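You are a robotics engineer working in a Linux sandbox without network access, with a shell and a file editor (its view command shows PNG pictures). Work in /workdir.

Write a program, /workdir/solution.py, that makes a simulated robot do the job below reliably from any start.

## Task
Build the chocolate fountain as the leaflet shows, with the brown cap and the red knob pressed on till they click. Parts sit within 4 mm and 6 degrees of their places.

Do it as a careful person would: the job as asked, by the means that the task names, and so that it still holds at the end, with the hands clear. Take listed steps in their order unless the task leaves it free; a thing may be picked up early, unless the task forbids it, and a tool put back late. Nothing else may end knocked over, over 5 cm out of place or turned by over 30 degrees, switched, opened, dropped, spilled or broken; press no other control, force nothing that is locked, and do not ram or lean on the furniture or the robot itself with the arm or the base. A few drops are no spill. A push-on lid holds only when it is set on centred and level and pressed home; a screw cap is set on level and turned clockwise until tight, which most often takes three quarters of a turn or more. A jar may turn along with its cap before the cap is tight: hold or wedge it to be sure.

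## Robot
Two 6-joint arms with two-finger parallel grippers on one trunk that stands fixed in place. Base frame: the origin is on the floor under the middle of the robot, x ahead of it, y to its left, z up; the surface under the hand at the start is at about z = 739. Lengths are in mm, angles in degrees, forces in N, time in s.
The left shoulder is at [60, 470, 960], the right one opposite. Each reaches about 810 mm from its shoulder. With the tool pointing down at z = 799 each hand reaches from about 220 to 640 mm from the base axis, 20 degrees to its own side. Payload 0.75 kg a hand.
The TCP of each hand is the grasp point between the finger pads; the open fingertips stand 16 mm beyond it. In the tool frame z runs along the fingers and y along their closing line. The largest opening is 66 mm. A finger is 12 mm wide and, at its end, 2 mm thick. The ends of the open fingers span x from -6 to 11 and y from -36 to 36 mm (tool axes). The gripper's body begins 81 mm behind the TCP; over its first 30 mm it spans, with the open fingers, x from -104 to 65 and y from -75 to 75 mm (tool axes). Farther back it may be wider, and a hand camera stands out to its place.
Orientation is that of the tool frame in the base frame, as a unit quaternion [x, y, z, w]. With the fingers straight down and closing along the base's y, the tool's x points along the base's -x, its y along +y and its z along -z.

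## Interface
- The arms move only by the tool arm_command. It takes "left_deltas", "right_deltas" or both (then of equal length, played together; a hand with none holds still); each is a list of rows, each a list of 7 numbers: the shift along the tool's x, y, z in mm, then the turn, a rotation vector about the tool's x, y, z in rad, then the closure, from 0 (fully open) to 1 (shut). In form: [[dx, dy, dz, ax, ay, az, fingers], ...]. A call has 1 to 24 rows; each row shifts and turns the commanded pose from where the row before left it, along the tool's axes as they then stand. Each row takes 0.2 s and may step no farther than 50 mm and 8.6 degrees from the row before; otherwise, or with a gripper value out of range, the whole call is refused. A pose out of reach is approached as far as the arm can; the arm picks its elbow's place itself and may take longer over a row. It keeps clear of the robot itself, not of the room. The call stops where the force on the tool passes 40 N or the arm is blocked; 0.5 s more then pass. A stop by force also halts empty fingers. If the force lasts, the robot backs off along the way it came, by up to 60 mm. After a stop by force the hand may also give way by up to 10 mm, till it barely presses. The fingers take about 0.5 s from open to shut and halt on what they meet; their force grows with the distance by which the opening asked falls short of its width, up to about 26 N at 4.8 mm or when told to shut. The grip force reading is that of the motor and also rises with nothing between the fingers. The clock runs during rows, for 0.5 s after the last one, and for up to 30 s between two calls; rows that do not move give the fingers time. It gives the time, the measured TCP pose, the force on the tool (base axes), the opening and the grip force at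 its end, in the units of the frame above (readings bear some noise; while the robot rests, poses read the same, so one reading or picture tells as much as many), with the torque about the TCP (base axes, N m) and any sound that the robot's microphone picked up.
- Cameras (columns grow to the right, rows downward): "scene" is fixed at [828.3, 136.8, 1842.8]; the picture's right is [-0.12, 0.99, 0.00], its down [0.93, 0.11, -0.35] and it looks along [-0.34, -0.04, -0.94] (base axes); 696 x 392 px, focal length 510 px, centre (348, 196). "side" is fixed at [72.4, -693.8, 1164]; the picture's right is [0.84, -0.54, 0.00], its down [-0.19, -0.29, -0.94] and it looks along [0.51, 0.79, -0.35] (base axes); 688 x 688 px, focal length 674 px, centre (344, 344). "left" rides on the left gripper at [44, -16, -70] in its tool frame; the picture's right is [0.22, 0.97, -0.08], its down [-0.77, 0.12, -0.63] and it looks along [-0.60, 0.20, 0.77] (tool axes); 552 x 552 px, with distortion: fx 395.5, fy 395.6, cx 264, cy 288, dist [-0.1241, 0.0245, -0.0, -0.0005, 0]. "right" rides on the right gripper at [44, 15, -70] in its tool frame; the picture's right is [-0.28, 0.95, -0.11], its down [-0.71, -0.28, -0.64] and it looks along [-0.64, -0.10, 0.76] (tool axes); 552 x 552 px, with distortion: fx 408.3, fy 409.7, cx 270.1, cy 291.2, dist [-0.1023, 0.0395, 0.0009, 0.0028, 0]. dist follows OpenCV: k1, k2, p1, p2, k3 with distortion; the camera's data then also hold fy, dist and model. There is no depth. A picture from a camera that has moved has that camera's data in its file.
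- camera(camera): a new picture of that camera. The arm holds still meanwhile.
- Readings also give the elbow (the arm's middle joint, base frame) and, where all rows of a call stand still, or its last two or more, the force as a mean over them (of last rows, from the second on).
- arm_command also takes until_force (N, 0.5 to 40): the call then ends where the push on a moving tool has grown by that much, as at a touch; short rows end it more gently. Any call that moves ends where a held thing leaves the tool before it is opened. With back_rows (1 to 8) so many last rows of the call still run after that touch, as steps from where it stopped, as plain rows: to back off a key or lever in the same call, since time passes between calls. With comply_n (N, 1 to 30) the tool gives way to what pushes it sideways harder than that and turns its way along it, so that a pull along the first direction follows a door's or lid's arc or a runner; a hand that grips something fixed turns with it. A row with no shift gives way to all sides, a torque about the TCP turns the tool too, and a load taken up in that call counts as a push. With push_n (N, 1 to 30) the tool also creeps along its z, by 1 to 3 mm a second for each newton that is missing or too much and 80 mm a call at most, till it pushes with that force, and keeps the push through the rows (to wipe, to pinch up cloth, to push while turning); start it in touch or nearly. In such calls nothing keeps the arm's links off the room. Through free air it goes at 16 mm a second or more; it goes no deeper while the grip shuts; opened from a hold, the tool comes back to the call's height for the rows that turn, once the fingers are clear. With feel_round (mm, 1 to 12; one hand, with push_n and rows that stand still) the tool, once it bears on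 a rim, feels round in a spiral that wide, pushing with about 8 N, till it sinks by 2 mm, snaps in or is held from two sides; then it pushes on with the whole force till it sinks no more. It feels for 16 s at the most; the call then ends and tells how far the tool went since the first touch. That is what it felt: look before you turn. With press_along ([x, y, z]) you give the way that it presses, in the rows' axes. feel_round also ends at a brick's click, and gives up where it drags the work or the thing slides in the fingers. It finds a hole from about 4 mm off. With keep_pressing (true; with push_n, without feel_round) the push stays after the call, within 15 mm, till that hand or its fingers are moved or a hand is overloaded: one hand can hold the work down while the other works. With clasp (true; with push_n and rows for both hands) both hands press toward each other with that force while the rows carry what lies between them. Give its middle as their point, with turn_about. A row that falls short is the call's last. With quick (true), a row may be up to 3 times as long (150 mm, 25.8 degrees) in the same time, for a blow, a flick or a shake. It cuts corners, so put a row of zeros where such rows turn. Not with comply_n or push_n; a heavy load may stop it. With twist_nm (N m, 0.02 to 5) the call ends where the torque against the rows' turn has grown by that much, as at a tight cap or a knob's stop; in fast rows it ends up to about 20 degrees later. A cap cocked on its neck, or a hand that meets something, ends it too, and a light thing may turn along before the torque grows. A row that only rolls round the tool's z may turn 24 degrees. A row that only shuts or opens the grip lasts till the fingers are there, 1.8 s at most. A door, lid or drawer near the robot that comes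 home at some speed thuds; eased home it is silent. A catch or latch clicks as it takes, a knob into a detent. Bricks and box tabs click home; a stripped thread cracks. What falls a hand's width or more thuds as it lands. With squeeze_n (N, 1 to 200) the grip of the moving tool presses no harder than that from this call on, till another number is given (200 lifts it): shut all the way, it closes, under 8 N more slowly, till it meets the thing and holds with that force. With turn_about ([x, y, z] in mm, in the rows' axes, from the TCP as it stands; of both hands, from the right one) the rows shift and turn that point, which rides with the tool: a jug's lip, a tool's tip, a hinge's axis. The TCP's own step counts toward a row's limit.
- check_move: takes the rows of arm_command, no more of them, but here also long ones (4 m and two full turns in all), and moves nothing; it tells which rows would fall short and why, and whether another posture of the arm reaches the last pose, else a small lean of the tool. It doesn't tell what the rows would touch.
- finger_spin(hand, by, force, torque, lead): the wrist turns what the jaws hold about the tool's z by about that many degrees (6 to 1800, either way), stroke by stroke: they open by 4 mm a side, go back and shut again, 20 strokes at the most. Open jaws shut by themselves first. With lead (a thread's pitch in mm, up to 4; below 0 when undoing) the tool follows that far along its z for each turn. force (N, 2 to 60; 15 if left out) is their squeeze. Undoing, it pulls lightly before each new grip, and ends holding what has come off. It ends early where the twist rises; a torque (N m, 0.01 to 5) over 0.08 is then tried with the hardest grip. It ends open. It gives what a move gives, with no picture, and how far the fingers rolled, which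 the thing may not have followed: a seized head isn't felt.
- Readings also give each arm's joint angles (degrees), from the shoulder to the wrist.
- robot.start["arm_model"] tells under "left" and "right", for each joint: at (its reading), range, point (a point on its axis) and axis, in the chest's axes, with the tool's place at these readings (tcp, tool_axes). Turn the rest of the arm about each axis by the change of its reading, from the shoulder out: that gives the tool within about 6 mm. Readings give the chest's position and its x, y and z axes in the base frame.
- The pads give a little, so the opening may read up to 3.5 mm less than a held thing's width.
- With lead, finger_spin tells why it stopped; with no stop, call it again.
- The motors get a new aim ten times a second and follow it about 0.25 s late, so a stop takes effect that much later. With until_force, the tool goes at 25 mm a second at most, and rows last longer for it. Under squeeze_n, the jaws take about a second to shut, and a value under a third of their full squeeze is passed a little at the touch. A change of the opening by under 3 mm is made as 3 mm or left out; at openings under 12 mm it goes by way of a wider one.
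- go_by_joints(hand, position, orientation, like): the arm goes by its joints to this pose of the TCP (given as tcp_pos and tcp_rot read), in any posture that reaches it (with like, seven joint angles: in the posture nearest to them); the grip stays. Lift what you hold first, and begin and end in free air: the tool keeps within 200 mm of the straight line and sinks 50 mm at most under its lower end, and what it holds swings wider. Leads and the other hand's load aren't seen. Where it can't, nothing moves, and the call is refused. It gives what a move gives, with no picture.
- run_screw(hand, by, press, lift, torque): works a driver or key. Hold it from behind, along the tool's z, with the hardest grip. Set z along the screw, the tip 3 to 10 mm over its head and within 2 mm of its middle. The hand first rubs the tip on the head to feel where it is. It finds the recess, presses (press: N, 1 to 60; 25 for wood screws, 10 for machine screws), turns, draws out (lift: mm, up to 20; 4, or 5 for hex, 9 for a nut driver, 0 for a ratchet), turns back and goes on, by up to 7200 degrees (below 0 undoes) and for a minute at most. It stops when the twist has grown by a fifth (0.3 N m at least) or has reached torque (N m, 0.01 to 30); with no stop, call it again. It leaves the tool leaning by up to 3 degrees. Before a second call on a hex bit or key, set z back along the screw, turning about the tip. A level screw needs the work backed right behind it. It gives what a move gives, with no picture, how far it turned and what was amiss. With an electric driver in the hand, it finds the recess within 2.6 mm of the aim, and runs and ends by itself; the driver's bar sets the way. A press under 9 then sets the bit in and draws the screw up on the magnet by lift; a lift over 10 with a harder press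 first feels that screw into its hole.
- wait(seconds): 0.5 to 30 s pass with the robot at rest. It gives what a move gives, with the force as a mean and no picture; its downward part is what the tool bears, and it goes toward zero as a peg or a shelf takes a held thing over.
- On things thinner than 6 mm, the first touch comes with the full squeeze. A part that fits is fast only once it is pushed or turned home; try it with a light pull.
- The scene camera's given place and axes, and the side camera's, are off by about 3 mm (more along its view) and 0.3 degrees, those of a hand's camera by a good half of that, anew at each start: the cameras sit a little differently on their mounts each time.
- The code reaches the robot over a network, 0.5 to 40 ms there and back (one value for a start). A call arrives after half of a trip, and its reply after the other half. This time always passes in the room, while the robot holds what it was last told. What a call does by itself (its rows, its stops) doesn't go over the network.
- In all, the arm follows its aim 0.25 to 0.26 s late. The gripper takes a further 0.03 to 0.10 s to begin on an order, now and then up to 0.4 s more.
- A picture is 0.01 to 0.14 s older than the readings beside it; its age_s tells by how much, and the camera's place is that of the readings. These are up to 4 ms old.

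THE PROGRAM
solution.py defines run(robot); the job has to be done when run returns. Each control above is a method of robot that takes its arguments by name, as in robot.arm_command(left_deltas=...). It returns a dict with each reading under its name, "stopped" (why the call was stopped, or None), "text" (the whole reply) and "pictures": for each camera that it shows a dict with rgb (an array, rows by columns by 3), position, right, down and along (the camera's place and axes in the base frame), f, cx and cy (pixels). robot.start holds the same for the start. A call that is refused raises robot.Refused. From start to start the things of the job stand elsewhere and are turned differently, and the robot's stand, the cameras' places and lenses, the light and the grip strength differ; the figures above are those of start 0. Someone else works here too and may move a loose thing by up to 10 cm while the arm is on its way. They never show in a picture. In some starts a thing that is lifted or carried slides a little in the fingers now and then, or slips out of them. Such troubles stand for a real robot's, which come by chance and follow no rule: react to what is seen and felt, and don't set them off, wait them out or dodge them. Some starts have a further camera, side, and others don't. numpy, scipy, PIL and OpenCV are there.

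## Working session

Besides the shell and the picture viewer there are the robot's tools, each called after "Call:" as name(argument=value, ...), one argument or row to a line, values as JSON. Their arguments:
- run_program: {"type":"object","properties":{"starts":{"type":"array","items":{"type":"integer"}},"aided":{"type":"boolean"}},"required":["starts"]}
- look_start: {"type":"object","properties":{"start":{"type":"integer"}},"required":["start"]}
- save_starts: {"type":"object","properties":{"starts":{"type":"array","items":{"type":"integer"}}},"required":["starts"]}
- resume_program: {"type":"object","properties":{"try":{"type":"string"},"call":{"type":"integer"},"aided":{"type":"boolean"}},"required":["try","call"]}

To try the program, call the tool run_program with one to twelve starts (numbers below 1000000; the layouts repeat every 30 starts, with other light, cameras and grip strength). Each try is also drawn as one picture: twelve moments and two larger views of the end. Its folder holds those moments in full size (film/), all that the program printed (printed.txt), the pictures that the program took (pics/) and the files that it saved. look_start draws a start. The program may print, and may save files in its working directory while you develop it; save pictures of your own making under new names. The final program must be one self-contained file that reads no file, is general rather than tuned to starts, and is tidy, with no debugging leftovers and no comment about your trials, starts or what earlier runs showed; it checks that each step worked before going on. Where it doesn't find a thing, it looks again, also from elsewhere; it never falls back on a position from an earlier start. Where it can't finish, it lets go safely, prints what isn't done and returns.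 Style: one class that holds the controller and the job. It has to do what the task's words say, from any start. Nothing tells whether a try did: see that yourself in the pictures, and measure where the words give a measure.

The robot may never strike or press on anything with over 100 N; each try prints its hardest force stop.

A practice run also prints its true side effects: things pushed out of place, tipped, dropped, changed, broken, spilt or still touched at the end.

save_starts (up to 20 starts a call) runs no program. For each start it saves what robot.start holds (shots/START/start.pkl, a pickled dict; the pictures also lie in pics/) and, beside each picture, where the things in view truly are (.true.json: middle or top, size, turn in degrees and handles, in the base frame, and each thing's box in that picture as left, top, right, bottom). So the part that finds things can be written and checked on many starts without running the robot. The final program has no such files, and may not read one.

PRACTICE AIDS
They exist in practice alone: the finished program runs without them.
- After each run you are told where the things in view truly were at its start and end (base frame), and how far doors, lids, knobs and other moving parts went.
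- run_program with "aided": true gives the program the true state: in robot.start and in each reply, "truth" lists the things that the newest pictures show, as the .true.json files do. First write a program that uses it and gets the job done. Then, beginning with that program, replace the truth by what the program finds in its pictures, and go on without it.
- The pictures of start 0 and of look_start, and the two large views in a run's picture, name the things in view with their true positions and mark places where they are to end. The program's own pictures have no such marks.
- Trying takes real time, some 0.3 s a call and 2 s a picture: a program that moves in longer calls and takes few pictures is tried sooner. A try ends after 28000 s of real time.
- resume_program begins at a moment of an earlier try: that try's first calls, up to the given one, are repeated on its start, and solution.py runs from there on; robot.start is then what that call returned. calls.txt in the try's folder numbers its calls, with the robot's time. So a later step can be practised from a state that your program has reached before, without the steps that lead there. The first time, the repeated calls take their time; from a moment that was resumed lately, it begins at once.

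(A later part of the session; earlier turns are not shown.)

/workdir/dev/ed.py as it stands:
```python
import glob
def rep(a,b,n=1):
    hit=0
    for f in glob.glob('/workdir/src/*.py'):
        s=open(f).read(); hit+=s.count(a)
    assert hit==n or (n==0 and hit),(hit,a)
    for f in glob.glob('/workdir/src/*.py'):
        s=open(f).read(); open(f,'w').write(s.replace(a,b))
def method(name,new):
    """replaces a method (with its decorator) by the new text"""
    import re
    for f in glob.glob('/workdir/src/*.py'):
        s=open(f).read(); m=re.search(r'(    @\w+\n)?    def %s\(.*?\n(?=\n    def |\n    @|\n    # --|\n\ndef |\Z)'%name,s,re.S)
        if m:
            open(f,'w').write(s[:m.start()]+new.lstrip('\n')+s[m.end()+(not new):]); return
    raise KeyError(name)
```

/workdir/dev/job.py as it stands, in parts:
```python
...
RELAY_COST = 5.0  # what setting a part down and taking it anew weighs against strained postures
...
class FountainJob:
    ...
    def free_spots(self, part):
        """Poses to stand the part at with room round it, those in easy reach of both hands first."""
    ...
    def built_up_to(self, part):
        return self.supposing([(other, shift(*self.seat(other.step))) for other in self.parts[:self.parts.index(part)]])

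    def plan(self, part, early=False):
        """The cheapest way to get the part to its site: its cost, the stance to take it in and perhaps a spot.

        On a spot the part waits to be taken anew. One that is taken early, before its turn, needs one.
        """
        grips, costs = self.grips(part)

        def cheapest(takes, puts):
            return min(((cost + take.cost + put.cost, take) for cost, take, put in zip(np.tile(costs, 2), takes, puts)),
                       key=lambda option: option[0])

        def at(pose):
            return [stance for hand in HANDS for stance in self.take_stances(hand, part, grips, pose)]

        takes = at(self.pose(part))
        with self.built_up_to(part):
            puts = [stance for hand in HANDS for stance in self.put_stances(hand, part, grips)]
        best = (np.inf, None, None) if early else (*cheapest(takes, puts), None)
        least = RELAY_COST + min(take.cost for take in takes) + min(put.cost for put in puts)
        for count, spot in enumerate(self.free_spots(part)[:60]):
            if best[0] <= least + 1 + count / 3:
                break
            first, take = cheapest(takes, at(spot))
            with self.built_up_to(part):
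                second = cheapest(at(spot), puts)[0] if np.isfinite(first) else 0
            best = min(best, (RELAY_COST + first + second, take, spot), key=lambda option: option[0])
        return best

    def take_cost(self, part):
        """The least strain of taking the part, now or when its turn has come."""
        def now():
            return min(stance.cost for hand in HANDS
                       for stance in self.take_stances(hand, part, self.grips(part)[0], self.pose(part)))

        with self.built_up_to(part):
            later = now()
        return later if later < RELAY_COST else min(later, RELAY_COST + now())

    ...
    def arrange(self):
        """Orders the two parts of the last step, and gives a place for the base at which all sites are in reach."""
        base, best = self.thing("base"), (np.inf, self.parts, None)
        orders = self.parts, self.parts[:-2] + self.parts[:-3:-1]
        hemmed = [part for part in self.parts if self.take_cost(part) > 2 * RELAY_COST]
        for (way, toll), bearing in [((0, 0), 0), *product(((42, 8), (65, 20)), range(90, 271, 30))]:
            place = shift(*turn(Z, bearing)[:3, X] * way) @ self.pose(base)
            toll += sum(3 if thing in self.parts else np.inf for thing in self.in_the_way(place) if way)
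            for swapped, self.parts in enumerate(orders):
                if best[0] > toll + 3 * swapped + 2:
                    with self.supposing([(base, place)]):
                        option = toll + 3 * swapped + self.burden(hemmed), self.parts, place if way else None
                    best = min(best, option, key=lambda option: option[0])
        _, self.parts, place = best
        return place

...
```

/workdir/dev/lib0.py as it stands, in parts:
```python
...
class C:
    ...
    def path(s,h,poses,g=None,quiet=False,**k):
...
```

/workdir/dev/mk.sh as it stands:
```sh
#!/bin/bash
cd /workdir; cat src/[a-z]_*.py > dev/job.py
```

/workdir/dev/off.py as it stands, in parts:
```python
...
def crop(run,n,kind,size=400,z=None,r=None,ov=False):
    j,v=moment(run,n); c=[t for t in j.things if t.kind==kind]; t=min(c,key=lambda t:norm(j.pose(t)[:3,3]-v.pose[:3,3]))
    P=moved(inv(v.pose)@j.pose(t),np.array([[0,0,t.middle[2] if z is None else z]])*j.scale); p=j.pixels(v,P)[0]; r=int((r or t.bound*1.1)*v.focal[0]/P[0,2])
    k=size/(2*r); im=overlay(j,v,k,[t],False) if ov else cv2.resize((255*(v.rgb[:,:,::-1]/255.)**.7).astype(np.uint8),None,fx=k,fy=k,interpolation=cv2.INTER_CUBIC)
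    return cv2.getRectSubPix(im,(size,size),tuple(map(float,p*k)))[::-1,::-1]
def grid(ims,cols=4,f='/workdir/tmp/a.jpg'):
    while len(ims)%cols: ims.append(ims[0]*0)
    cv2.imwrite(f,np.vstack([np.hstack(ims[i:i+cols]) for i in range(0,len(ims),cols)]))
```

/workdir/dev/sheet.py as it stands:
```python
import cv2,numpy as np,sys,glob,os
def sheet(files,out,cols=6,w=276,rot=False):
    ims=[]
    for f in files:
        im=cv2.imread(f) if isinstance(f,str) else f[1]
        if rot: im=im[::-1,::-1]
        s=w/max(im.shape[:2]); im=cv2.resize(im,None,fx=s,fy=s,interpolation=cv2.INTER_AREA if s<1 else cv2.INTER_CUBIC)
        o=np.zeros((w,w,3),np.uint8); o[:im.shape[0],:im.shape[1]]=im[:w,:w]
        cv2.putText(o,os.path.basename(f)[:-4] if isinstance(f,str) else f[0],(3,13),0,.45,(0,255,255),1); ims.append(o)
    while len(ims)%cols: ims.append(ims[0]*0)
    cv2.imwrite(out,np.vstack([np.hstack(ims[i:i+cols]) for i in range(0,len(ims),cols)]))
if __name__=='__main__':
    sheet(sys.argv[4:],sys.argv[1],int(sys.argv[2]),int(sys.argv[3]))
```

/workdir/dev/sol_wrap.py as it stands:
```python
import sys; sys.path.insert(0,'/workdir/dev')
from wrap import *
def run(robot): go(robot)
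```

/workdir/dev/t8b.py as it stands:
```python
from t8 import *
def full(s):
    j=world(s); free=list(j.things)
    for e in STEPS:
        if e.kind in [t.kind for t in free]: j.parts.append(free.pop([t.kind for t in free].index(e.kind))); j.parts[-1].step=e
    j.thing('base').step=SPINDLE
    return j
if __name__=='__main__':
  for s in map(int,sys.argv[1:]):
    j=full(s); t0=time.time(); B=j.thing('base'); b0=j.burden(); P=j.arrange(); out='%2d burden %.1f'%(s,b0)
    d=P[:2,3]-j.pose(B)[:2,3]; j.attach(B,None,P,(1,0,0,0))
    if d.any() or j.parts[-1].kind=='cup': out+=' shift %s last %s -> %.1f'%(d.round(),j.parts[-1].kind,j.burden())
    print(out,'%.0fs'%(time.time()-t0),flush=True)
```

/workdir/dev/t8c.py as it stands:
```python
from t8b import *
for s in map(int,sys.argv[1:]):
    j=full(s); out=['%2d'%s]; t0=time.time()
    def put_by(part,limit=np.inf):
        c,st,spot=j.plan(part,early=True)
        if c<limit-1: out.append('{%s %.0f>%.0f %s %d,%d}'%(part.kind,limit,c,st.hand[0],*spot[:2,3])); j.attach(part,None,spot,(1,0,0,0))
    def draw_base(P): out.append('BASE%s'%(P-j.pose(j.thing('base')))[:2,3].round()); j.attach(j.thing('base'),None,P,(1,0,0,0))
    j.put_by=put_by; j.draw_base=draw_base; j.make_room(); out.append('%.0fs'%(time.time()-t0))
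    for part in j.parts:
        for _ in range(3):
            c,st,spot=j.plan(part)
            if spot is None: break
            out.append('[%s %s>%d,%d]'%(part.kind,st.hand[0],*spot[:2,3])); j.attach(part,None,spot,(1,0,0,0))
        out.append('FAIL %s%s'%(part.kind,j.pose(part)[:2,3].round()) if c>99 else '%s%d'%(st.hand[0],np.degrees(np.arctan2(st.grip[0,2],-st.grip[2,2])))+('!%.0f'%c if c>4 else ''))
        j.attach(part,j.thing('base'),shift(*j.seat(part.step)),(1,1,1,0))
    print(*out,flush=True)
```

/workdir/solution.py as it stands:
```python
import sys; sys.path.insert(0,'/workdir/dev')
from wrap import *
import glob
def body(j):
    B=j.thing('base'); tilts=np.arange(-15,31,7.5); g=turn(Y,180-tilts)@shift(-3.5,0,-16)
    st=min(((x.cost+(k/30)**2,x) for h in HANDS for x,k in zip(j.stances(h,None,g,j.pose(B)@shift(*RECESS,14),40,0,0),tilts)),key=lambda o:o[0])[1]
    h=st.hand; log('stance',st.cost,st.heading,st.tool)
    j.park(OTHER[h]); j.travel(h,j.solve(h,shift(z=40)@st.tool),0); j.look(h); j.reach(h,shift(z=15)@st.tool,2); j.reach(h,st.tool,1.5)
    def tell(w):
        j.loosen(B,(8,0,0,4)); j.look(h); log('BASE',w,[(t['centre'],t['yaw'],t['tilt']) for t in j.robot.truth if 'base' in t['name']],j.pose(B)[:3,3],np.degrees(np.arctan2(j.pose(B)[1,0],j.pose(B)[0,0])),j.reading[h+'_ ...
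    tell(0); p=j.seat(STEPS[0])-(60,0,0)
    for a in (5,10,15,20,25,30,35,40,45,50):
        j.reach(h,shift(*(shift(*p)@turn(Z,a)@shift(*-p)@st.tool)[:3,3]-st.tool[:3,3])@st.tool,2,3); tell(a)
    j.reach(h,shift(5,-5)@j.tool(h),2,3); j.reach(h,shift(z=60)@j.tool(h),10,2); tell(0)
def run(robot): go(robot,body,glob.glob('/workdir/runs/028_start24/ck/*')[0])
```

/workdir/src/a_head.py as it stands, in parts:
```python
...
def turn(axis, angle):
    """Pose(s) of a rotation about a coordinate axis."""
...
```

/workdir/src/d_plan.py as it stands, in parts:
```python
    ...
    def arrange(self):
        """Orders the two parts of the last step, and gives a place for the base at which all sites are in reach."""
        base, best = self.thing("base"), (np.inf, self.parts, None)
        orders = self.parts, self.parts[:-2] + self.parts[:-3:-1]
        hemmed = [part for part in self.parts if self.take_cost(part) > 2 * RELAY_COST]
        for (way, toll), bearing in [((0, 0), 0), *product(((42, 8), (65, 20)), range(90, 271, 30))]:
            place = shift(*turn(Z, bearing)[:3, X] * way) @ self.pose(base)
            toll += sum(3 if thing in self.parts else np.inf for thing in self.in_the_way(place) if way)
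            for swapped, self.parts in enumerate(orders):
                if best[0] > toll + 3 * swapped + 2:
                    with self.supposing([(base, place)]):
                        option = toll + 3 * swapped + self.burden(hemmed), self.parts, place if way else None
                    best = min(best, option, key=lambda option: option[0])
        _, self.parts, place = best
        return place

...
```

```bash
cd /workdir; python - <<'E'
import sys; sys.path.insert(0,'/workdir/dev')
from ed import *
method("take_cost",'''
    def forecast(self, part):
        """What the part's step will cost if it is left where it is till its turn."""
        with self.built_up_to(part):
            return self.plan(part)[0]
''')
method("burden",'''
    def burden(self, parts):
        """The least cost of these parts' steps."""
        total = 0.0
        for part in parts:
            if np.isfinite(total):
                later = self.forecast(part)
                total += later if later < RELAY_COST else min(later, self.plan(part, early=True)[0])
        return total
''')
rep("""        hemmed = [part for part in self.parts if self.take_cost(part) > 2 * RELAY_COST]
""","""        hemmed = [part for part in self.parts[:-2] if self.burden([part]) > 12] + self.parts[-2:]
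""")
rep("if best[0] > toll + 3 * swapped + 2:","if best[0] > toll + 3 * swapped + 5:")
rep("self.free_spots(part)[:60]","self.free_spots(part)[:60:2]")
rep("least + 1 + count / 3","least + 1 + count / 2")
E
dev/mk.sh; cd dev; export OMP_NUM_THREADS=1;  (timeout 560 python t8c.py 24 26 2 6 10 14 18 22 > ../tmp/o1 & timeout 560 python t8c.py 29 4 21 11 13 15 19 25 > ../tmp/o2; wait); sort -n ../tmp/o1 ../tmp/o2; cd ..; cp dev/sol_wrap.py solution.py
```

```text
 2 13s l0 l-30 l37 l45 r45 l37 r37 l37 r37 r37 l52 r37 r29 r15 r22
 4 BASE[-36.  21.] {cap inf>11 r 310,-60} 32s l0 l9 l22 l45 r45 l29 r37 l22 r37 r37 l37 r37 l22 r22 r29
 6 11s l0 l-19 l29 l45 r45 r29 r29 l37 r29 l45 l52 r37 r29 r15 r15
10 12s l0 l0 l22 l45 r45 l15 r37 l15 r37 r37 l60 l22 r37 r37 r22
11 15s l0 l-19 l37 l45 r45 r37 r37 l37 r37 l37 l52 l37 l37 r52 [knob r>340,0] l22
13 11s l0 l-30 l37 l45 r52 l37 r52 l37 r52 r52 l52 l45 l45 r37 r29
14 11s l0 l-10 l15 l45 r45 l15 r45 l15 r45 r45 l37 l22 l22 r37 r29
15 11s l0 l-19 l29 l45 r45 r29 r29 l29 r29 l29 l60 r29 l29 r15 r22
18 12s l0 l20 l22 l45 r45 l22 r37 l29 r37 l29 l45 l29 r45 r15 r22
19 13s l0 l0 l15 r52 r52 l7 l37 l-15 r52 l15 l15 l-37 l15 r29 l0
21 {basin inf>5 l 280,0} {short spacer inf>5 l 430,0} BASE[-56.  32.] 58s l0 l0 l15 l45 l45 r60!6 r60 l15 r60 l15 l22 l22 l37 [cup r>340,0] l15 r45
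22 13s l0 l9 l15 l45 r45 r37 r37 l29 r37 l15 l37 l22 l22 r52 r22
24 BASE[-36. -21.] {knob inf>9 l 340,-60} 56s l0 l-10 l29 l45 r45 l29 r45 l15 r45 l29 l22 l22 l0 l60 l7
25 14s l0 l9 l22 l45 r45 l29 r37 r37 r37 l29 l45 l29 l29 r37 [knob l>340,0] r22
26 BASE[-36. -21.] 25s r21 [seal l>310,0] r0 l67!5 [long spacer l>310,30] r45 r15 r15 r15 [short spacer l>340,0] r15 r15 r15 l90!8 [guide l>340,0] r22 r29 r29 l45
29 {crown inf>6 l 250,0} BASE[ 0. 42.] {guide inf>6 l 370,30} 47s l0 l-19 l15 l45 l22 r52 r52 l-7 r52 l0 l15 l0 l0 [cup r>340,0] l0 [knob r>340,0] l0
```

```bash
cd /workdir; sed -i 's/((42, 8), (65, 20))/((42, 12), (65, 24))/' src/d_plan.py; dev/mk.sh
```

```text
(no output)
```

Call:
run_program(
  starts=[3,4,5,6,10,13,14,15],
  aided=true,
)

```text
start 3: the program ran to its end; ended at 980 s after 845 calls; force stops 0; side effects: none; picture: runs/031_start3/film.png
truly, at the start (base frame, mm): fountain base middle [450.0, 20.0, 775.0], turned -78.0 degrees; fountain basin middle [342.0, 251.0, 748.0], turned 1.0 degrees; shaft seal middle [452.0, 440.0, 737.0], turned 172.0 degrees; tower tube middle [617.0, 322.0, 795.0], turned 1.0 degrees; long spacer middle [380.0, 362.0, 748.0], turned 56.0 degrees; large tier middle [590.0, -291.0, 746.0], turned -143.0 degrees; short spacer middle [534.0, 263.0, 744.0], turned -106.0 degrees; medium tier middle [444.0, -261.0, 746.0], turned 15.0 degrees; short spacer middle [460.0, 182.0, 744.0], turned -73.0 degrees; small tier middle [586.0, -424.0, 746.0], turned -168.0 degrees; tower crown middle [477.0, -399.0, 744.0], turned -168.0 degrees; white auger middle [580.0, 182.0, 819.0], turned -29.0 degrees; auger guide middle [512.0, 363.0, 746.0], turned -19.0 degrees; skewer cup middle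 [717.0, -384.0, 765.0], turned -83.0 degrees; auger cap middle [313.0, -93.0, 742.0], turned 44.0 degrees; switch knob middle [576.0, 92.0, 740.0], turned -93.0 degrees
truly, at the end (base frame, mm): fountain base middle [450.0, 20.0, 775.0], turned -78.0 degrees; fountain basin middle [441.0, 64.0, 808.0], turned 29.0 degrees; shaft seal middle [440.0, 63.0, 800.0], turned 99.0 degrees; tower tube middle [439.0, 63.0, 868.0], turned -26.0 degrees; long spacer middle [440.0, 63.0, 825.0], turned 61.0 degrees; large tier middle [439.0, 63.0, 840.0], turned -41.0 degrees; short spacer middle [440.0, 63.0, 901.0], turned -144.0 degrees; medium tier middle [440.0, 63.0, 876.0], turned 169.0 degrees; short spacer middle [440.0, 63.0, 865.0], turned -32.0 degrees; small tier middle [440.0, 63.0, 911.0], turned -37.0 degrees; tower crown middle [440.0, 63.0, 937.0], turned -14.0 degrees; white auger middle [440.0, 63.0, 886.0], turned -43.0 degrees; auger guide middle [440.0, 64.0, 940.0], turned -23.0 degrees; skewer cup middle [497.0, -49.0, 774.0], turned -45.0 degrees; auger cap middle [440.0, 63.0, 968.0], turned 68.0 degrees; switch knob middle [430.0, -65.0, 763.0], turned -150.0 degrees

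start 4: the program ran to its end; ended at 857 s after 722 calls; force stops 0; side effects: none; picture: runs/031_start4/film.png
truly, at the start (base frame, mm): fountain base middle [485.0, -34.0, 781.0], turned -88.0 degrees; fountain basin middle [343.0, 250.0, 752.0], turned -18.0 degrees; shaft seal middle [514.0, 422.0, 741.0], turned 119.0 degrees; tower tube middle [672.0, 332.0, 803.0], turned -7.0 degrees; long spacer middle [530.0, 312.0, 752.0], turned 83.0 degrees; large tier middle [401.0, -297.0, 750.0], turned 2.0 degrees; short spacer middle [363.0, 429.0, 748.0], turned 114.0 degrees; medium tier middle [606.0, -293.0, 750.0], turned -9.0 degrees; short spacer middle [652.0, 395.0, 748.0], turned 24.0 degrees; small tier middle [612.0, -413.0, 750.0], turned 90.0 degrees; tower crown middle [350.0, -438.0, 749.0], turned 50.0 degrees; white auger middle [556.0, 208.0, 828.0], turned -115.0 degrees; auger guide middle [516.0, -267.0, 750.0], turned -158.0 degrees; skewer cup middle [609.0, -154.0, 770.0], turned -63.0 degrees; auger cap middle [600.0, 4.0, 746.0], turned -85.0 degrees; switch knob middle [342.0, 59.0, 744.0], turned 136.0 degrees
truly, at the end (base frame, mm): fountain base middle [477.0, -33.0, 781.0], turned -87.0 degrees; fountain basin middle [474.0, 14.0, 816.0], turned -72.0 degrees; shaft seal middle [474.0, 14.0, 808.0], turned 106.0 degrees; tower tube middle [474.0, 13.0, 881.0], turned -37.0 degrees; long spacer middle [474.0, 13.0, 835.0], turned 105.0 degrees; large tier middle [475.0, 13.0, 850.0], turned -85.0 degrees; short spacer middle [474.0, 13.0, 915.0], turned -44.0 degrees; medium tier middle [474.0, 13.0, 888.0], turned -57.0 degrees; short spacer middle [474.0, 13.0, 877.0], turned -25.0 degrees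; small tier middle [474.0, 13.0, 926.0], turned -152.0 degrees; tower crown middle [475.0, 14.0, 953.0], turned -5.0 degrees; white auger middle [474.0, 14.0, 900.0], turned -152.0 degrees; auger guide middle [474.0, 13.0, 957.0], turned 130.0 degrees; skewer cup middle [609.0, -154.0, 770.0], turned -63.0 degrees; auger cap middle [600.0, 4.0, 746.0], turned -85.0 degrees; switch knob middle [342.0, 59.0, 744.0], turned 136.0 degrees
The short spacer: it is not between the fingers.
Stopped at the cap: no hand can bring it to its place. Not done: cap, cup, knob.

start 5: the program ran to its end; ended at 1118 s after 937 calls; force stops 0; side effects: none; picture: runs/031_start5/film.png
truly, at the start (base frame, mm): fountain base middle [460.0, -32.0, 778.0], turned -80.0 degrees; fountain basin middle [385.0, 193.0, 751.0], turned -75.0 degrees; shaft seal middle [343.0, 382.0, 739.0], turned -23.0 degrees; tower tube middle [575.0, 191.0, 800.0], turned -140.0 degrees; long spacer middle [663.0, -337.0, 751.0], turned -166.0 degrees; large tier middle [357.0, -277.0, 748.0], turned 149.0 degrees; short spacer middle [406.0, 335.0, 746.0], turned -99.0 degrees; medium tier middle [445.0, -416.0, 748.0], turned -177.0 degrees; short spacer middle [476.0, 441.0, 746.0], turned 42.0 degrees; small tier middle [475.0, -240.0, 748.0], turned 121.0 degrees; tower crown middle [617.0, 316.0, 747.0], turned -25.0 degrees; white auger middle [732.0, 416.0, 824.0], turned 39.0 degrees; auger guide middle [332.0, 9.0, 749.0], turned 0.0 degrees; skewer cup middle [499.0, -325.0, 768.0], turned -40.0 degrees; auger cap middle [574.0, -51.0, 744.0], turned -82.0 degrees; switch knob middle [320.0, -149.0, 743.0], turned 166.0 degrees
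truly, at the end (base frame, mm): fountain base middle [460.0, -32.0, 778.0], turned -80.0 degrees; fountain basin middle [452.0, 13.0, 812.0], turned -108.0 degrees; shaft seal middle [452.0, 13.0, 804.0], turned 161.0 degrees; tower tube middle [452.0, 14.0, 874.0], turned -168.0 degrees; long spacer middle [452.0, 14.0, 830.0], turned -88.0 degrees; large tier middle [453.0, 15.0, 845.0], turned -105.0 degrees; short spacer middle [452.0, 13.0, 871.0], turned -15.0 degrees; medium tier middle [453.0, 14.0, 882.0], turned 113.0 degrees; short spacer middle [451.0, 14.0, 908.0], turned 47.0 degrees; small tier middle [452.0, 14.0, 919.0], turned -118.0 degrees; tower crown middle [452.0, 14.0, 946.0], turned -59.0 degrees; white auger middle [453.0, 13.0, 893.0], turned -3.0 degrees; auger guide middle [453.0, 14.0, 948.0], turned -3.0 degrees; skewer cup middle [505.0, -106.0, 778.0], turned 5.0 degrees; auger cap middle [453.0, 13.0, 978.0], turned 154.0 degrees; switch knob middle [436.0, -118.0, 766.0], turned -133.0 degrees
The basin: it doesn't go home.
The basin: it is not where it was.

start 6: the program ran to its end; ended at 266 s after 208 calls; force stops 0; side effects: none; picture: runs/031_start6/film.png
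truly, at the start (base frame, mm): fountain base middle [473.0, -55.0, 777.0], turned -97.0 degrees; fountain basin middle [393.0, 255.0, 748.0], turned -95.0 degrees; shaft seal middle [432.0, 500.0, 736.0], turned 135.0 degrees; tower tube middle [549.0, 437.0, 799.0], turned 33.0 degrees; long spacer middle [616.0, 296.0, 748.0], turned -94.0 degrees; large tier middle [370.0, -285.0, 746.0], turned -73.0 degrees; short spacer middle [356.0, -433.0, 744.0], turned 109.0 degrees; medium tier middle [512.0, -268.0, 746.0], turned 15.0 degrees; short spacer middle [408.0, 379.0, 744.0], turned -85.0 degrees; small tier middle [491.0, -379.0, 746.0], turned -159.0 degrees; tower crown middle [692.0, 204.0, 744.0], turned 88.0 degrees; white auger middle [560.0, 152.0, 824.0], turned 56.0 degrees; auger guide middle [345.0, 68.0, 746.0], turned 51.0 degrees; skewer cup middle [623.0, -337.0, 766.0], turned 24.0 degrees; auger cap middle [351.0, -15.0, 742.0], turned -154.0 degrees; switch knob middle [311.0, -78.0, 740.0], turned -163.0 degrees
truly, at the end (base frame, mm): fountain base middle [473.0, -55.0, 777.0], turned -97.0 degrees; fountain basin middle [479.0, -9.0, 812.0], turned -44.0 degrees; shaft seal middle [477.0, -9.0, 818.0], turned -124.0 degrees; tower tube middle [549.0, 437.0, 799.0], turned 33.0 degrees; long spacer middle [616.0, 296.0, 748.0], turned -94.0 degrees; large tier middle [370.0, -285.0, 746.0], turned -73.0 degrees; short spacer middle [356.0, -433.0, 744.0], turned 109.0 degrees; medium tier middle [512.0, -268.0, 746.0], turned 15.0 degrees; short spacer middle [408.0, 379.0, 744.0], turned -85.0 degrees; small tier middle [491.0, -379.0, 746.0], turned -159.0 degrees; tower crown middle [692.0, 204.0, 744.0], turned 88.0 degrees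; white auger middle [560.0, 152.0, 824.0], turned 56.0 degrees; auger guide middle [345.0, 68.0, 746.0], turned 51.0 degrees; skewer cup middle [623.0, -337.0, 766.0], turned 24.0 degrees; auger cap middle [351.0, -15.0, 742.0], turned -154.0 degrees; switch knob middle [311.0, -78.0, 740.0], turned -163.0 degrees
The seal: it doesn't go home.
Stopped at the seal: no hand can bring it to its place. Not done: seal, tube, long spacer, large tier, short spacer, medium tier, short spacer, small tier, crown, auger, guide, cap, cup, knob.

start 10: the program ran to its end; ended at 1017 s after 874 calls; force stops 0; side effects: none; picture: runs/031_start10/film.png
truly, at the start (base frame, mm): fountain base middle [427.0, 14.0, 785.0], turned -90.0 degrees; fountain basin middle [393.0, 235.0, 757.0], turned -104.0 degrees; shaft seal middle [602.0, 310.0, 746.0], turned -18.0 degrees; tower tube middle [591.0, 169.0, 806.0], turned -91.0 degrees; long spacer middle [652.0, 267.0, 757.0], turned 7.0 degrees; large tier middle [545.0, -262.0, 755.0], turned -87.0 degrees; short spacer middle [440.0, 393.0, 753.0], turned -12.0 degrees; medium tier middle [335.0, -230.0, 755.0], turned -7.0 degrees; short spacer middle [396.0, 439.0, 753.0], turned -29.0 degrees; small tier middle [500.0, -393.0, 755.0], turned -130.0 degrees; tower crown middle [362.0, -385.0, 753.0], turned -100.0 degrees; white auger middle [795.0, 403.0, 830.0], turned 5.0 degrees; auger guide middle [304.0, -99.0, 755.0], turned -167.0 degrees; skewer cup middle [744.0, -364.0, 774.0], turned -69.0 degrees; auger cap middle [530.0, -92.0, 751.0], turned -161.0 degrees; switch knob middle [431.0, -291.0, 749.0], turned 124.0 degrees
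truly, at the end (base frame, mm): fountain base middle [427.0, 14.0, 785.0], turned -90.0 degrees; fountain basin middle [427.0, 60.0, 818.0], turned -100.0 degrees; shaft seal middle [427.0, 60.0, 811.0], turned -58.0 degrees; tower tube middle [427.0, 61.0, 881.0], turned -109.0 degrees; long spacer middle [427.0, 61.0, 837.0], turned -36.0 degrees; large tier middle [427.0, 61.0, 852.0], turned 10.0 degrees; short spacer middle [429.0, 61.0, 914.0], turned -97.0 degrees; medium tier middle [428.0, 61.0, 889.0], turned 130.0 degrees; short spacer middle [427.0, 61.0, 878.0], turned -51.0 degrees; small tier middle [429.0, 61.0, 926.0], turned 24.0 degrees; tower crown middle [429.0, 62.0, 952.0], turned 35.0 degrees; white auger middle [427.0, 60.0, 899.0], turned -63.0 degrees; auger guide middle [428.0, 61.0, 955.0], turned -142.0 degrees; skewer cup middle [460.0, -66.0, 784.0], turned 0.0 degrees; auger cap middle [427.0, 61.0, 984.0], turned -122.0 degrees; switch knob middle [388.0, -67.0, 772.0], turned -158.0 degrees

start 13: the program ran to its end; ended at 1071 s after 904 calls; force stops 1, the hardest at 40 N; side effects: none; picture: runs/031_start13/film.png
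truly, at the start (base frame, mm): fountain base middle [542.0, -5.0, 790.0], turned -113.0 degrees; fountain basin middle [482.0, 256.0, 762.0], turned -120.0 degrees; shaft seal middle [447.0, 533.0, 750.0], turned -149.0 degrees; tower tube middle [657.0, 193.0, 811.0], turned -179.0 degrees; long spacer middle [372.0, -18.0, 762.0], turned 145.0 degrees; large tier middle [607.0, -250.0, 759.0], turned -84.0 degrees; short spacer middle [396.0, 431.0, 757.0], turned -130.0 degrees; medium tier middle [411.0, -219.0, 759.0], turned -132.0 degrees; short spacer middle [561.0, 426.0, 757.0], turned 98.0 degrees; small tier middle [550.0, -401.0, 759.0], turned -164.0 degrees; tower crown middle [389.0, -401.0, 758.0], turned -159.0 degrees; white auger middle [711.0, 342.0, 836.0], turned 76.0 degrees; auger guide middle [597.0, 513.0, 760.0], turned -124.0 degrees; skewer cup middle [739.0, -335.0, 779.0], turned 38.0 degrees; auger cap middle [349.0, -146.0, 755.0], turned -54.0 degrees; switch knob middle [425.0, 58.0, 754.0], turned -21.0 degrees
truly, at the end (base frame, mm): fountain base middle [542.0, -5.0, 790.0], turned -113.0 degrees; fountain basin middle [560.0, 36.0, 824.0], turned 170.0 degrees; shaft seal middle [560.0, 37.0, 816.0], turned 35.0 degrees; tower tube middle [560.0, 37.0, 887.0], turned 165.0 degrees; long spacer middle [560.0, 37.0, 842.0], turned -145.0 degrees; large tier middle [560.0, 38.0, 858.0], turned -119.0 degrees; short spacer middle [561.0, 37.0, 921.0], turned -48.0 degrees; medium tier middle [560.0, 37.0, 895.0], turned 110.0 degrees; short spacer middle [560.0, 37.0, 884.0], turned 161.0 degrees; small tier middle [561.0, 37.0, 932.0], turned -48.0 degrees; tower crown middle [560.0, 37.0, 958.0], turned -30.0 degrees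; white auger middle [560.0, 36.0, 906.0], turned 29.0 degrees; auger guide middle [559.0, 36.0, 962.0], turned 101.0 degrees; skewer cup middle [540.0, -93.0, 789.0], turned 49.0 degrees; auger cap middle [560.0, 36.0, 992.0], turned -12.0 degrees; switch knob middle [474.0, -66.0, 777.0], turned -18.0 degrees

start 14: the program ran to its end; ended at 260 s after 199 calls; force stops 1, the hardest at 40 N; side effects: none; picture: runs/031_start14/film.png
truly, at the start (base frame, mm): fountain base middle [473.0, 31.0, 788.0], turned -88.0 degrees; fountain basin middle [358.0, 346.0, 760.0], turned -90.0 degrees; shaft seal middle [324.0, 468.0, 749.0], turned -94.0 degrees; tower tube middle [594.0, 423.0, 809.0], turned -36.0 degrees; long spacer middle [614.0, 308.0, 760.0], turned -30.0 degrees; large tier middle [385.0, -178.0, 758.0], turned -106.0 degrees; short spacer middle [369.0, 565.0, 756.0], turned -158.0 degrees; medium tier middle [579.0, -213.0, 758.0], turned -158.0 degrees; short spacer middle [464.0, 456.0, 756.0], turned 116.0 degrees; small tier middle [503.0, -347.0, 758.0], turned -143.0 degrees; tower crown middle [322.0, -357.0, 756.0], turned 17.0 degrees; white auger middle [514.0, 280.0, 833.0], turned 107.0 degrees; auger guide middle [274.0, 52.0, 758.0], turned 161.0 degrees; skewer cup middle [725.0, -257.0, 777.0], turned -179.0 degrees; auger cap middle [332.0, -79.0, 754.0], turned 27.0 degrees; switch knob middle [364.0, 68.0, 752.0], turned -129.0 degrees
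truly, at the end (base frame, mm): fountain base middle [473.0, 31.0, 788.0], turned -88.0 degrees; fountain basin middle [472.0, 76.0, 821.0], turned -150.0 degrees; shaft seal middle [471.0, 77.0, 815.0], turned 116.0 degrees; tower tube middle [594.0, 423.0, 809.0], turned -36.0 degrees; long spacer middle [614.0, 308.0, 760.0], turned -30.0 degrees; large tier middle [385.0, -178.0, 758.0], turned -106.0 degrees; short spacer middle [369.0, 565.0, 756.0], turned -158.0 degrees; medium tier middle [579.0, -213.0, 758.0], turned -158.0 degrees; short spacer middle [464.0, 456.0, 756.0], turned 116.0 degrees; small tier middle [503.0, -347.0, 758.0], turned -143.0 degrees; tower crown middle [322.0, -357.0, 756.0], turned 17.0 degrees; white auger middle [514.0, 280.0, 833.0], turned 107.0 degrees; auger guide middle [274.0, 52.0, 758.0], turned 161.0 degrees; skewer cup middle [725.0, -257.0, 777.0], turned -179.0 degrees; auger cap middle [332.0, -79.0, 754.0], turned 27.0 degrees; switch knob middle [364.0, 68.0, 752.0], turned -129.0 degrees
The seal: it doesn't go home.
Stopped at the seal: no hand can bring it to its place. Not done: seal, tube, long spacer, large tier, short spacer, medium tier, short spacer, small tier, crown, auger, guide, cap, cup, knob.

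start 15: the program ran to its end; ended at 1233 s after 1046 calls; force stops 0; side effects: none; picture: runs/031_start15/film.png
truly, at the start (base frame, mm): fountain base middle [465.0, -46.0, 780.0], turned -97.0 degrees; fountain basin middle [409.0, 215.0, 752.0], turned 4.0 degrees; shaft seal middle [396.0, 361.0, 740.0], turned 132.0 degrees; tower tube middle [584.0, 176.0, 801.0], turned 119.0 degrees; long spacer middle [404.0, 488.0, 752.0], turned 13.0 degrees; large tier middle [382.0, -296.0, 749.0], turned -102.0 degrees; short spacer middle [335.0, -164.0, 747.0], turned -153.0 degrees; medium tier middle [518.0, -256.0, 749.0], turned -131.0 degrees; short spacer middle [471.0, 398.0, 747.0], turned -1.0 degrees; small tier middle [687.0, -389.0, 749.0], turned -10.0 degrees; tower crown middle [334.0, -79.0, 748.0], turned -58.0 degrees; white auger middle [763.0, 257.0, 826.0], turned 31.0 degrees; auger guide middle [343.0, 57.0, 750.0], turned -150.0 degrees; skewer cup middle [531.0, -372.0, 769.0], turned -27.0 degrees; auger cap middle [627.0, 303.0, 745.0], turned 178.0 degrees; switch knob middle [361.0, -426.0, 743.0], turned 121.0 degrees
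truly, at the end (base frame, mm): fountain base middle [465.0, -46.0, 780.0], turned -97.0 degrees; fountain basin middle [470.0, 0.0, 814.0], turned -71.0 degrees; shaft seal middle [470.0, 0.0, 806.0], turned -52.0 degrees; tower tube middle [470.0, 0.0, 877.0], turned 92.0 degrees; long spacer middle [471.0, 1.0, 833.0], turned 97.0 degrees; large tier middle [471.0, 0.0, 848.0], turned 17.0 degrees; short spacer middle [470.0, 1.0, 874.0], turned -60.0 degrees; medium tier middle [470.0, 1.0, 885.0], turned -46.0 degrees; short spacer middle [470.0, -1.0, 912.0], turned 64.0 degrees; small tier middle [470.0, -1.0, 922.0], turned 28.0 degrees; tower crown middle [471.0, 1.0, 949.0], turned -84.0 degrees; white auger middle [470.0, 0.0, 896.0], turned 16.0 degrees; auger guide middle [470.0, 1.0, 952.0], turned -122.0 degrees; skewer cup middle [488.0, -132.0, 779.0], turned 7.0 degrees; auger cap middle [470.0, 0.0, 982.0], turned 83.0 degrees; switch knob middle [417.0, -124.0, 767.0], turned -116.0 degrees
The tube: it is blocked.
```

```bash
cd /workdir; cat > dev/sum.py <<'E'
import sys,glob,re
for a in sys.argv[1:]:
  for f in sorted(glob.glob('/workdir/runs/%s/log.txt'%(a.replace(':','_start') if ':' in a else a+'_*'))):
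    n=0; out=f.split('/')[-2]+':'; kind=''
    for l in open(f):
        m=re.search(r'[#@](\d+)',l); n=int(m.group(1)) if m else n; l=re.sub(r' +',' ',l.strip())
        if l.startswith('INSTALL'): out+=' |%s@%d'%(''.join(w[:3] for w in l.split()[2:]),n)
        elif l.startswith('JIGGLE'): out+='J'
        elif l.startswith('TAMP'): out+='T'
        elif l.startswith('PRESS'): out+='P'
        elif l.startswith('-> sink False'): out+='b'
        elif l.startswith('-> seated False'): out+='?'
        elif l.startswith('-> watch False'): out+='w'
        elif l.startswith('MOVED') or re.match('STUCK in (take|put|set_down|locate)',l): out+=' <%d %s>'%(n,l.replace('STUCK in ','')[:70])
        elif re.match('LOCATE|SET_DOWN|DRAW',l): out+=' %s@%d'%(l.split()[0].lower(),n)
        elif 'stopped' in l: out+=' <%d %s>'%(n,l.split('hand): ')[-1][:26])
        elif 'heard' in l: out+='(%s)'%l.split('heard')[-1][1:12].strip()
        elif l.startswith('Traceback'): out+=' CRASH'
    print(out)
E
python dev/sum.py 031 | cut -c1-900
```

```text
031_start10: |bas@42 |sea@87?TP |tub@157JJb |lonspa@209JJb |lartie@265J |shospa@330JJb |medtie@395 |shospa@453 |smatie@504 |cro@552 |aug@598JJ |gui@666 |cap@712JJbP(snap) |cup@771 |kno@820P(snap)
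031_start13: |bas@42 |sea@87?TP <156 the force on the tool pass>?TP |tub@186J |lonspa@239 |lartie@301 |shospa@364 |medtie@423b |shospa@482 |smatie@533 |cro@582 |aug@630 |gui@696JJJJ |cap@748JJJJbP(snap) |cup@806b |kno@847P(snap)
031_start14: |bas@42 |sea@86?TP?TP <188 the force on the tool pass>? <193 put it doesn't go home>
031_start15: |bas@42 |sea@87?TP?TP |tub@193bbJJJbbbJJJbbbJJJbbbJJJb <346 put it is blocked> set_down@346bb |lonspa@403 |lartie@469 |shospa@532 |medtie@585 |shospa@637JJb |smatie@691 |cro@736 |aug@781 |gui@849J |cap@895P(snap) |cup@944 |kno@992JJP(snap)
031_start3: set_down@55b |bas@69 |sea@111?TP |tub@185JJJb |lonspa@235J |lartie@299 |shospa@357 |medtie@410 |shospa@461 |smatie@507 |cro@553 |aug@596 |gui@658 |cap@702JJbP(snap) |cup@752 |kno@794P(snap)
031_start4: draw_base@42 <61 the arm was blocked; the c> <65 the arm was blocked; the c> |bas@71J |sea@120J?TP |tub@184 |lonspa@229 <285 MOVED tower tube [474. 14. 884.] [473. 21. 883.] 6> |lartie@292 |shospa@357 <358 MOVED short spacer [652. 395. 748.] [655. 402. 748.] 0> <360 MOVED short spacer [656. 404. 748.] [683. 477. 748.] 0> <367 take it is not between the fingers> locate@369 |medtie@420 |shospa@478 |smatie@524 |cro@569J |aug@614 |gui@678 |cap@720
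031_start5: set_down@53b |bas@67 <70 MOVED fountain basin [385. 193. 751.] [456. 175. 751.] 0>? <109 put it doesn't go home> <114 take it is not where it was> locate@116 |sea@168?TP |tub@242 |lonspa@289J |lartie@354 |shospa@414 |medtie@467 |shospa@519 |smatie@567 |cro@615 |aug@654?TP |gui@736 |cap@780JJbP(snap) |cup@837 |kno@881JJP(snap)
031_start6: |bas@42JJb |sea@96?TP?TP? <204 put it doesn't go home>
```

```bash
cd /workdir; for s in 3 4 5 6 10 13 14 15; do echo $s $(grep "TRUE seal" runs/031_start$s/log.txt | tail -n +2 | sed 's/  */ /g; s/TRUE seal//'); done | cut -c1-420; python dev/lg.py 031:14 86 200 | cut -c1-900; python dev/lg.py 031:6 96 205 | cut -c1-900
```

```text
3 [-0.8 -0.3 85.3] tilt 2 yaw 29 est [ 0.1 -0.8 84.1] tilt 1.9 [-0.8 0.7 67.7] tilt 4 yaw 32 est [-0.7 0.3 66.7] tilt 3.4 [-0.8 0.7 67.7] tilt 4 yaw 32 est [-0.7 0.3 66.7] tilt 3.4
4 [ 0.5 -1.1 84.6] tilt 2 yaw 13 est [ 0.2 -1.6 83.2] tilt 1.4 [-0.5 0.8 65.1] tilt 1 yaw 13 est [-0.3 0. 64.3] tilt 1.5 [-0.5 0.8 65.1] tilt 1 yaw 13 est [-0.3 0. 64.3] tilt 1.5
5 [-0.1 1.1 84.8] tilt 1 yaw 29 est [-0.8 0.3 84.3] tilt 0.4 [-0.1 1.1 67.7] tilt 3 yaw 26 est [-0.4 0.6 66.4] tilt 3.6 [-0.1 1.1 67.7] tilt 3 yaw 26 est [-0.4 0.6 66.4] tilt 3.6
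6 [-0.8 -2. 83.1] tilt 12 yaw 11 est [-0.8 -1.6 82.2] tilt 11.1 [-1.7 -1.1 79.3] tilt 17 yaw 8 est [-0.8 -0.6 78.7] tilt 16.9 [-1.7 -1.1 79.3] tilt 18 yaw 9 est [-1. -0.7 78.8] tilt 17.0
10 [ 1. -0.6 85.7] tilt 2 yaw 32 est [ 1.3 -0.5 85.1] tilt 1.9 [-1. 0.4 66.6] tilt 3 yaw 32 est [-0.2 -0. 66.5] tilt 2.3 [-1. 0.4 66.6] tilt 3 yaw 32 est [-0.2 -0. 66.5] tilt 2.3
13 [-1. -0.5 85.7] tilt 1 yaw 3 est [-1.2 0.4 85. ] tilt 0.8 [-0. -0.5 73.7] tilt 8 yaw 4 est [ 0. -0.1 73.2] tilt 8.1 [-0. -0.5 65.8] tilt 1 yaw 4 est [-0.2 0.3 65.4] tilt 0.1 [-0. -0.5 65.8] tilt 1 yaw 4 est [-0.2 0.3 65.4] tilt 0.1
14 [-1.4 -0.3 85.4] tilt 2 yaw 23 est [-0.9 -0.8 85. ] tilt 1.7 [-0.4 0.7 67.1] tilt 5 yaw 24 est [-0.4 0.3 67.1] tilt 4.4 [-0.4 0.7 67.1] tilt 5 yaw 24 est [-0.1 0.2 66.9] tilt 4.4
15 [ 0.3 -1.1 85. ] tilt 1 yaw 9 est [ 0.5 -0.7 84.6] tilt 0.9 [-0.7 -0.1 73.2] tilt 9 yaw 9 est [-0.4 0.2 73. ] tilt 8.7 [-0.7 -0.1 67.2] tilt 3 yaw 9 est [-0.2 0.4 66.6] tilt 3.9 [-0.7 -0.1 67.2] tilt 3 yaw 9 est [-0.2 0.4 66.6] tilt 3.9
 #86 l:  -> likeliest 0.81 -> seated True
TRUE basin [0.6 -0.3 61.8] tilt 0 yaw 10 est [0.7 -0.5 61.7] tilt 0.1
TRUE basin [0.6 -0.3 61.8] tilt 0 yaw 10 est [0.7 -0.5 61.7] tilt 0.1
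INSTALL @86 seal
TAKE @86 seal hand=left cost=0.02 drop=0.00 heading=9 rise=35 gap=35 tilt=-10 #89 l: seal 0.93 #91 l: seal 0.95
CLOSE_ON @93 left seal #95 l: seal 0.95 #97 l: seal 0.94
TRUE seal [-149.3 397.8 35.7] tilt 1 yaw 28 est [-153.3 396.1 35.4] tilt 0.9
PUT @97 seal #100 l: seal 0.83 #102 r: seal 0.82 #103 l: seal 0.83 (27.7|-0.2,-5.3) (22.5|-0.4,-2.1) (18.5|-0.7,1.7) (13.8|-0.1,1.2) #107 r: seal 0.62 #108 l: seal BAD 0.25 (13.8|-0.2,1.2) (11.7|-0.7,1.2) (10.9|-0.6,1.) (10.3|-1.5,2.1) (5.3|0.2,-0.8) #113 r: seal 0.59 #114 l: seal 0.83 (5.2|0.1,-0.9) (4.9|-0.3,-0.4) (0.6|1.1,0.1) (-1.4|1.3,0.1) (-3.3|1.,0.4) #119 r: seal 0.56 #120 l: seal 0.84 (-3.2|1.2,0.7) #125 r:  #126 l:  -> likeliest 0.80 -> seated False
TRUE seal [-1.4 -0.3 85.4] tilt 2 yaw 23 est [-0.9 -0.8 85.] tilt 1.7
TAMP @126 left seal seal
PRESS @133 left [468.8 80.3 832.9] [-1.3 -0. 15.5] 8 #158 r:  #159 l:  -> likeliest 0.83 -> seated False
TRUE seal [-0.4 0.7 67.1] tilt 5 yaw 24 est [-0.4 0.3 67.1] tilt 4.4
TAMP @159 left seal seal -> reach False
PRESS @169 left [469.7 79.8 832.8] [-1.3 -0. 15.5] 8 <#188 gap 48.6 0.1 stopped in row 3 (left hand): the force on the tool passed its limit at 40 N (the readings are from after the > #192 r:  #193 l:  -> likeliest 0.83 -> seated False
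TRUE seal [-0.4 0.7 67.1] tilt 5 yaw 24 est [-0.1 0.2 66.9] tilt 4.4
STUCK in put it doesn't go home -> reach False
STUCK in install no hand can bring it to its place
END calls 199 t 260.4
 #96 l:  -> likeliest 0.84 -> seated True
TRUE basin [0.2 -1.1 62.] tilt 0 yaw 17 est [0.2 -0.9 61.9] tilt 0.2
TRUE basin [0.2 -1.1 62.] tilt 0 yaw 17 est [0.2 -0.9 61.9] tilt 0.2
INSTALL @96 seal
TAKE @96 seal hand=left cost=0.00 drop=0.00 heading=12 rise=35 gap=35 tilt=-20 #99 l: seal 0.92 #102 l: seal 0.95
CLOSE_ON @110 left seal #112 l: seal 0.93 #114 l: seal 0.93
TRUE seal [-42.3 492.4 32.9] tilt 0 yaw 22 est [-40. 493.2 32.8] tilt 0.6
PUT @114 seal #117 l: seal 0.90 #119 r: seal 0.84 #120 l: seal 0.89 (30.1|-0.9,0.) (24.7|-2.1,-0.9) (24.3|-2.7,2.4) (18.1|-0.4,-0.5) (11.0|1.,-2.5) #125 r: seal 0.84 #126 l: seal 0.69 (11.0|1.,-2.5) (9.3|-0.1,-0.3) (5.2|0.7,-0.4) #129 r: seal 0.85 #130 l: seal 0.86 (5.2|0.7,-0.3) (4.1|0.4,0.4) (1.6|0.1,0.4) (1.4|-1.4,1.6) (-3.4|0.7,-0.2) #135 r: seal 0.89 #136 l: seal 0.90 (-3.7|0.7,-0.3) #140 r:  #141 l:  -> likeliest 0.86 -> seated False
TRUE seal [-0.8 -2. 83.1] tilt 12 yaw 11 est [-0.8 -1.6 82.2] tilt 11.1
TAMP @141 left seal seal
PRESS @150 left [479. -6.5 827.7] [-1.3 -0. 15.5] 8 #174 r:  #175 l:  -> likeliest 0.83 -> seated False
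TRUE seal [-1.7 -1.1 79.3] tilt 17 yaw 8 est [-0.8 -0.6 78.7] tilt 16.9
TAMP @175 left seal seal
PRESS @184 left [479.4 -6.7 827.8] [-1.3 -0. 15.5] 8 #203 r:  #204 l:  -> likeliest 0.81 -> seated False
TRUE seal [-1.7 -1.1 79.3] tilt 18 yaw 9 est [-1. -0.7 78.8] tilt 17.0
STUCK in put it doesn't go home
```

```bash
cd /workdir; cat > dev/pr.py <<'E'
import sys,re,glob
f=glob.glob('/workdir/runs/*%s/log.txt'%sys.argv[1].replace(':','_start'))[0]; a,b=map(int,sys.argv[2:4]); o=[]; p0=None
import numpy as np
for l in open(f):
    m=re.match(r' +#(\d+) t\d+ (\w) \d+r \[(.*?)\] F \[(.*?)\] gap (\S+)',l)
    if m and a<=int(m.group(1))<=b:
        p=np.array(m.group(3).split(),float); F=np.array(m.group(4).split(),float); p0=p if p0 is None else p0
        o.append('%.0f,%.0f,%.1f/%.0f'%(*(p-p0),F[2]))
print(sys.argv[1],' '.join(o))
E
for s in 3 4 10 13 14 6; do n=$(grep -m1 PRESS runs/031_start$s/log.txt | sed 's/.*@\([0-9]*\).*/\1/'); python dev/pr.py 031:$s $n $((n+19)); done; python dev/pr.py 031:14 169 189; grep -l squeeze_n runs/0*/log.txt
```

```text
031:3 0,0,0.0/1 1,-1,0.0/1 1,-1,-1.1/1 0,-0,-2.5/3 0,-0,-2.6/5 0,-0,-2.9/7 1,-0,-3.1/10 0,0,-5.0/11 1,1,-7.8/13 0,1,-11.2/13 0,1,-12.1/16 0,1,-12.5/16 0,1,-13.1/20 1,1,-13.6/22 1,1,-14.1/23 1,1,-14.4/25 1,1,-15.1/27 1,1,-15.5/29 1,1,-15.6/30 1,1,-16.1/33
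031:4 0,0,0.0/0 0,-0,-2.8/2 1,-1,-3.5/2 2,-2,-3.9/3 2,-2,-4.5/4 1,-1,-5.7/3 1,-1,-5.9/6 1,-2,-7.1/6 1,-1,-9.4/6 0,-1,-12.3/8 0,-1,-15.3/8 0,-1,-15.8/10 0,-1,-16.0/15 0,-1,-18.5/16 0,-1,-19.3/20 -0,-1,-23.1/19 -0,-0,-22.6/0 -0,-0,-22.5/-0 -11,10,26.5/-1
031:10 0,0,0.0/3 -0,0,-3.4/3 0,0,-3.7/5 0,0,-3.9/9 0,0,-4.0/12 0,0,-4.1/16 0,0,-4.2/18 0,0,-4.4/23 0,0,-4.5/22 0,0,-4.8/23 -1,2,-14.1/19 -1,2,-14.2/24 -1,2,-14.4/27 -1,2,-14.7/32 -1,2,-15.0/31 -0,2,-16.6/34 -1,1,-23.3/32 -1,1,-22.2/4 -1,1,-22.2/4 -1,1,21.0/-3
031:13 0,0,0.0/0 2,-2,-2.7/2 1,-1,-3.0/1 2,-1,-3.1/5 2,-2,-3.9/6 1,-1,-4.9/3 1,-1,-5.8/8 1,-1,-7.7/7 0,-1,-10.6/9 0,-1,-10.8/12 0,-1,-11.0/15 0,-1,-11.2/18 0,-1,-11.5/23 0,-1,-11.7/22 1,-1,-11.9/25 1,-1,-12.2/26 1,-1,-12.8/28 1,-1,-13.3/33 1,-1,-14.0/34 1,-1,-15.1/5
031:14 0,0,0.0/-1 0,-0,-1.8/0 1,-1,-3.2/2 1,-2,-3.5/2 1,-2,-3.5/3 2,-2,-3.8/10 2,-2,-3.8/9 1,-2,-3.9/10 1,-2,-4.8/14 0,-1,-6.6/13 0,-1,-6.7/15 0,-1,-6.9/18 0,-0,-9.2/18 1,1,-11.2/20 0,1,-12.4/21 0,1,-12.7/23 0,1,-14.1/27 0,1,-14.4/28 -1,1,-18.3/29 -1,1,-18.7/31
031:6 0,0,0.0/0 0,-2,-1.0/1 1,-2,-2.1/1 1,-1,-3.9/2 1,-1,-4.5/2 1,-1,-4.6/4 1,-1,-4.8/5 1,-1,-5.3/8 1,-0,-8.0/12 1,-0,-8.4/12 1,0,-9.2/15 1,1,-11.2/15 1,1,-12.0/18 1,1,-12.1/21 1,1,-12.2/24 2,1,-12.2/25 2,1,-12.3/29 2,1,-12.3/30 2,1,-12.3/34 2,2,-12.3/36
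031:14 0,0,0.0/-0 0,-0,1.5/-1 1,-2,-0.6/1 3,-4,-1.2/4 2,-4,-1.3/3 2,-4,-1.3/5 2,-3,-1.0/5 2,-3,-1.2/8 2,-3,-1.2/10 2,-3,-1.2/13 2,-3,-1.2/16 2,-3,-1.2/17 1,-3,-1.2/19 1,-3,-1.4/19 1,-3,-1.5/24 1,-2,-1.5/23 1,-2,-1.5/25 1,-2,-1.5/28 1,-2,-1.5/30 1,-2,-0.1/1 1,-4,0.7/-0
runs/011_start2/log.txt
runs/011_start5/log.txt
runs/016_start2/log.txt
runs/016_start5/log.txt
runs/017_start5/log.txt
```

```bash
cd /workdir/dev; export OMP_NUM_THREADS=1; python - <<'E'
from off import *
grid([crop('031:14',n,'seal',r=40) for n in (119,125,126,158)]+[crop('031:6',n,'seal',r=40) for n in (135,140,141,174)])
E
```

```text
(no output)
```

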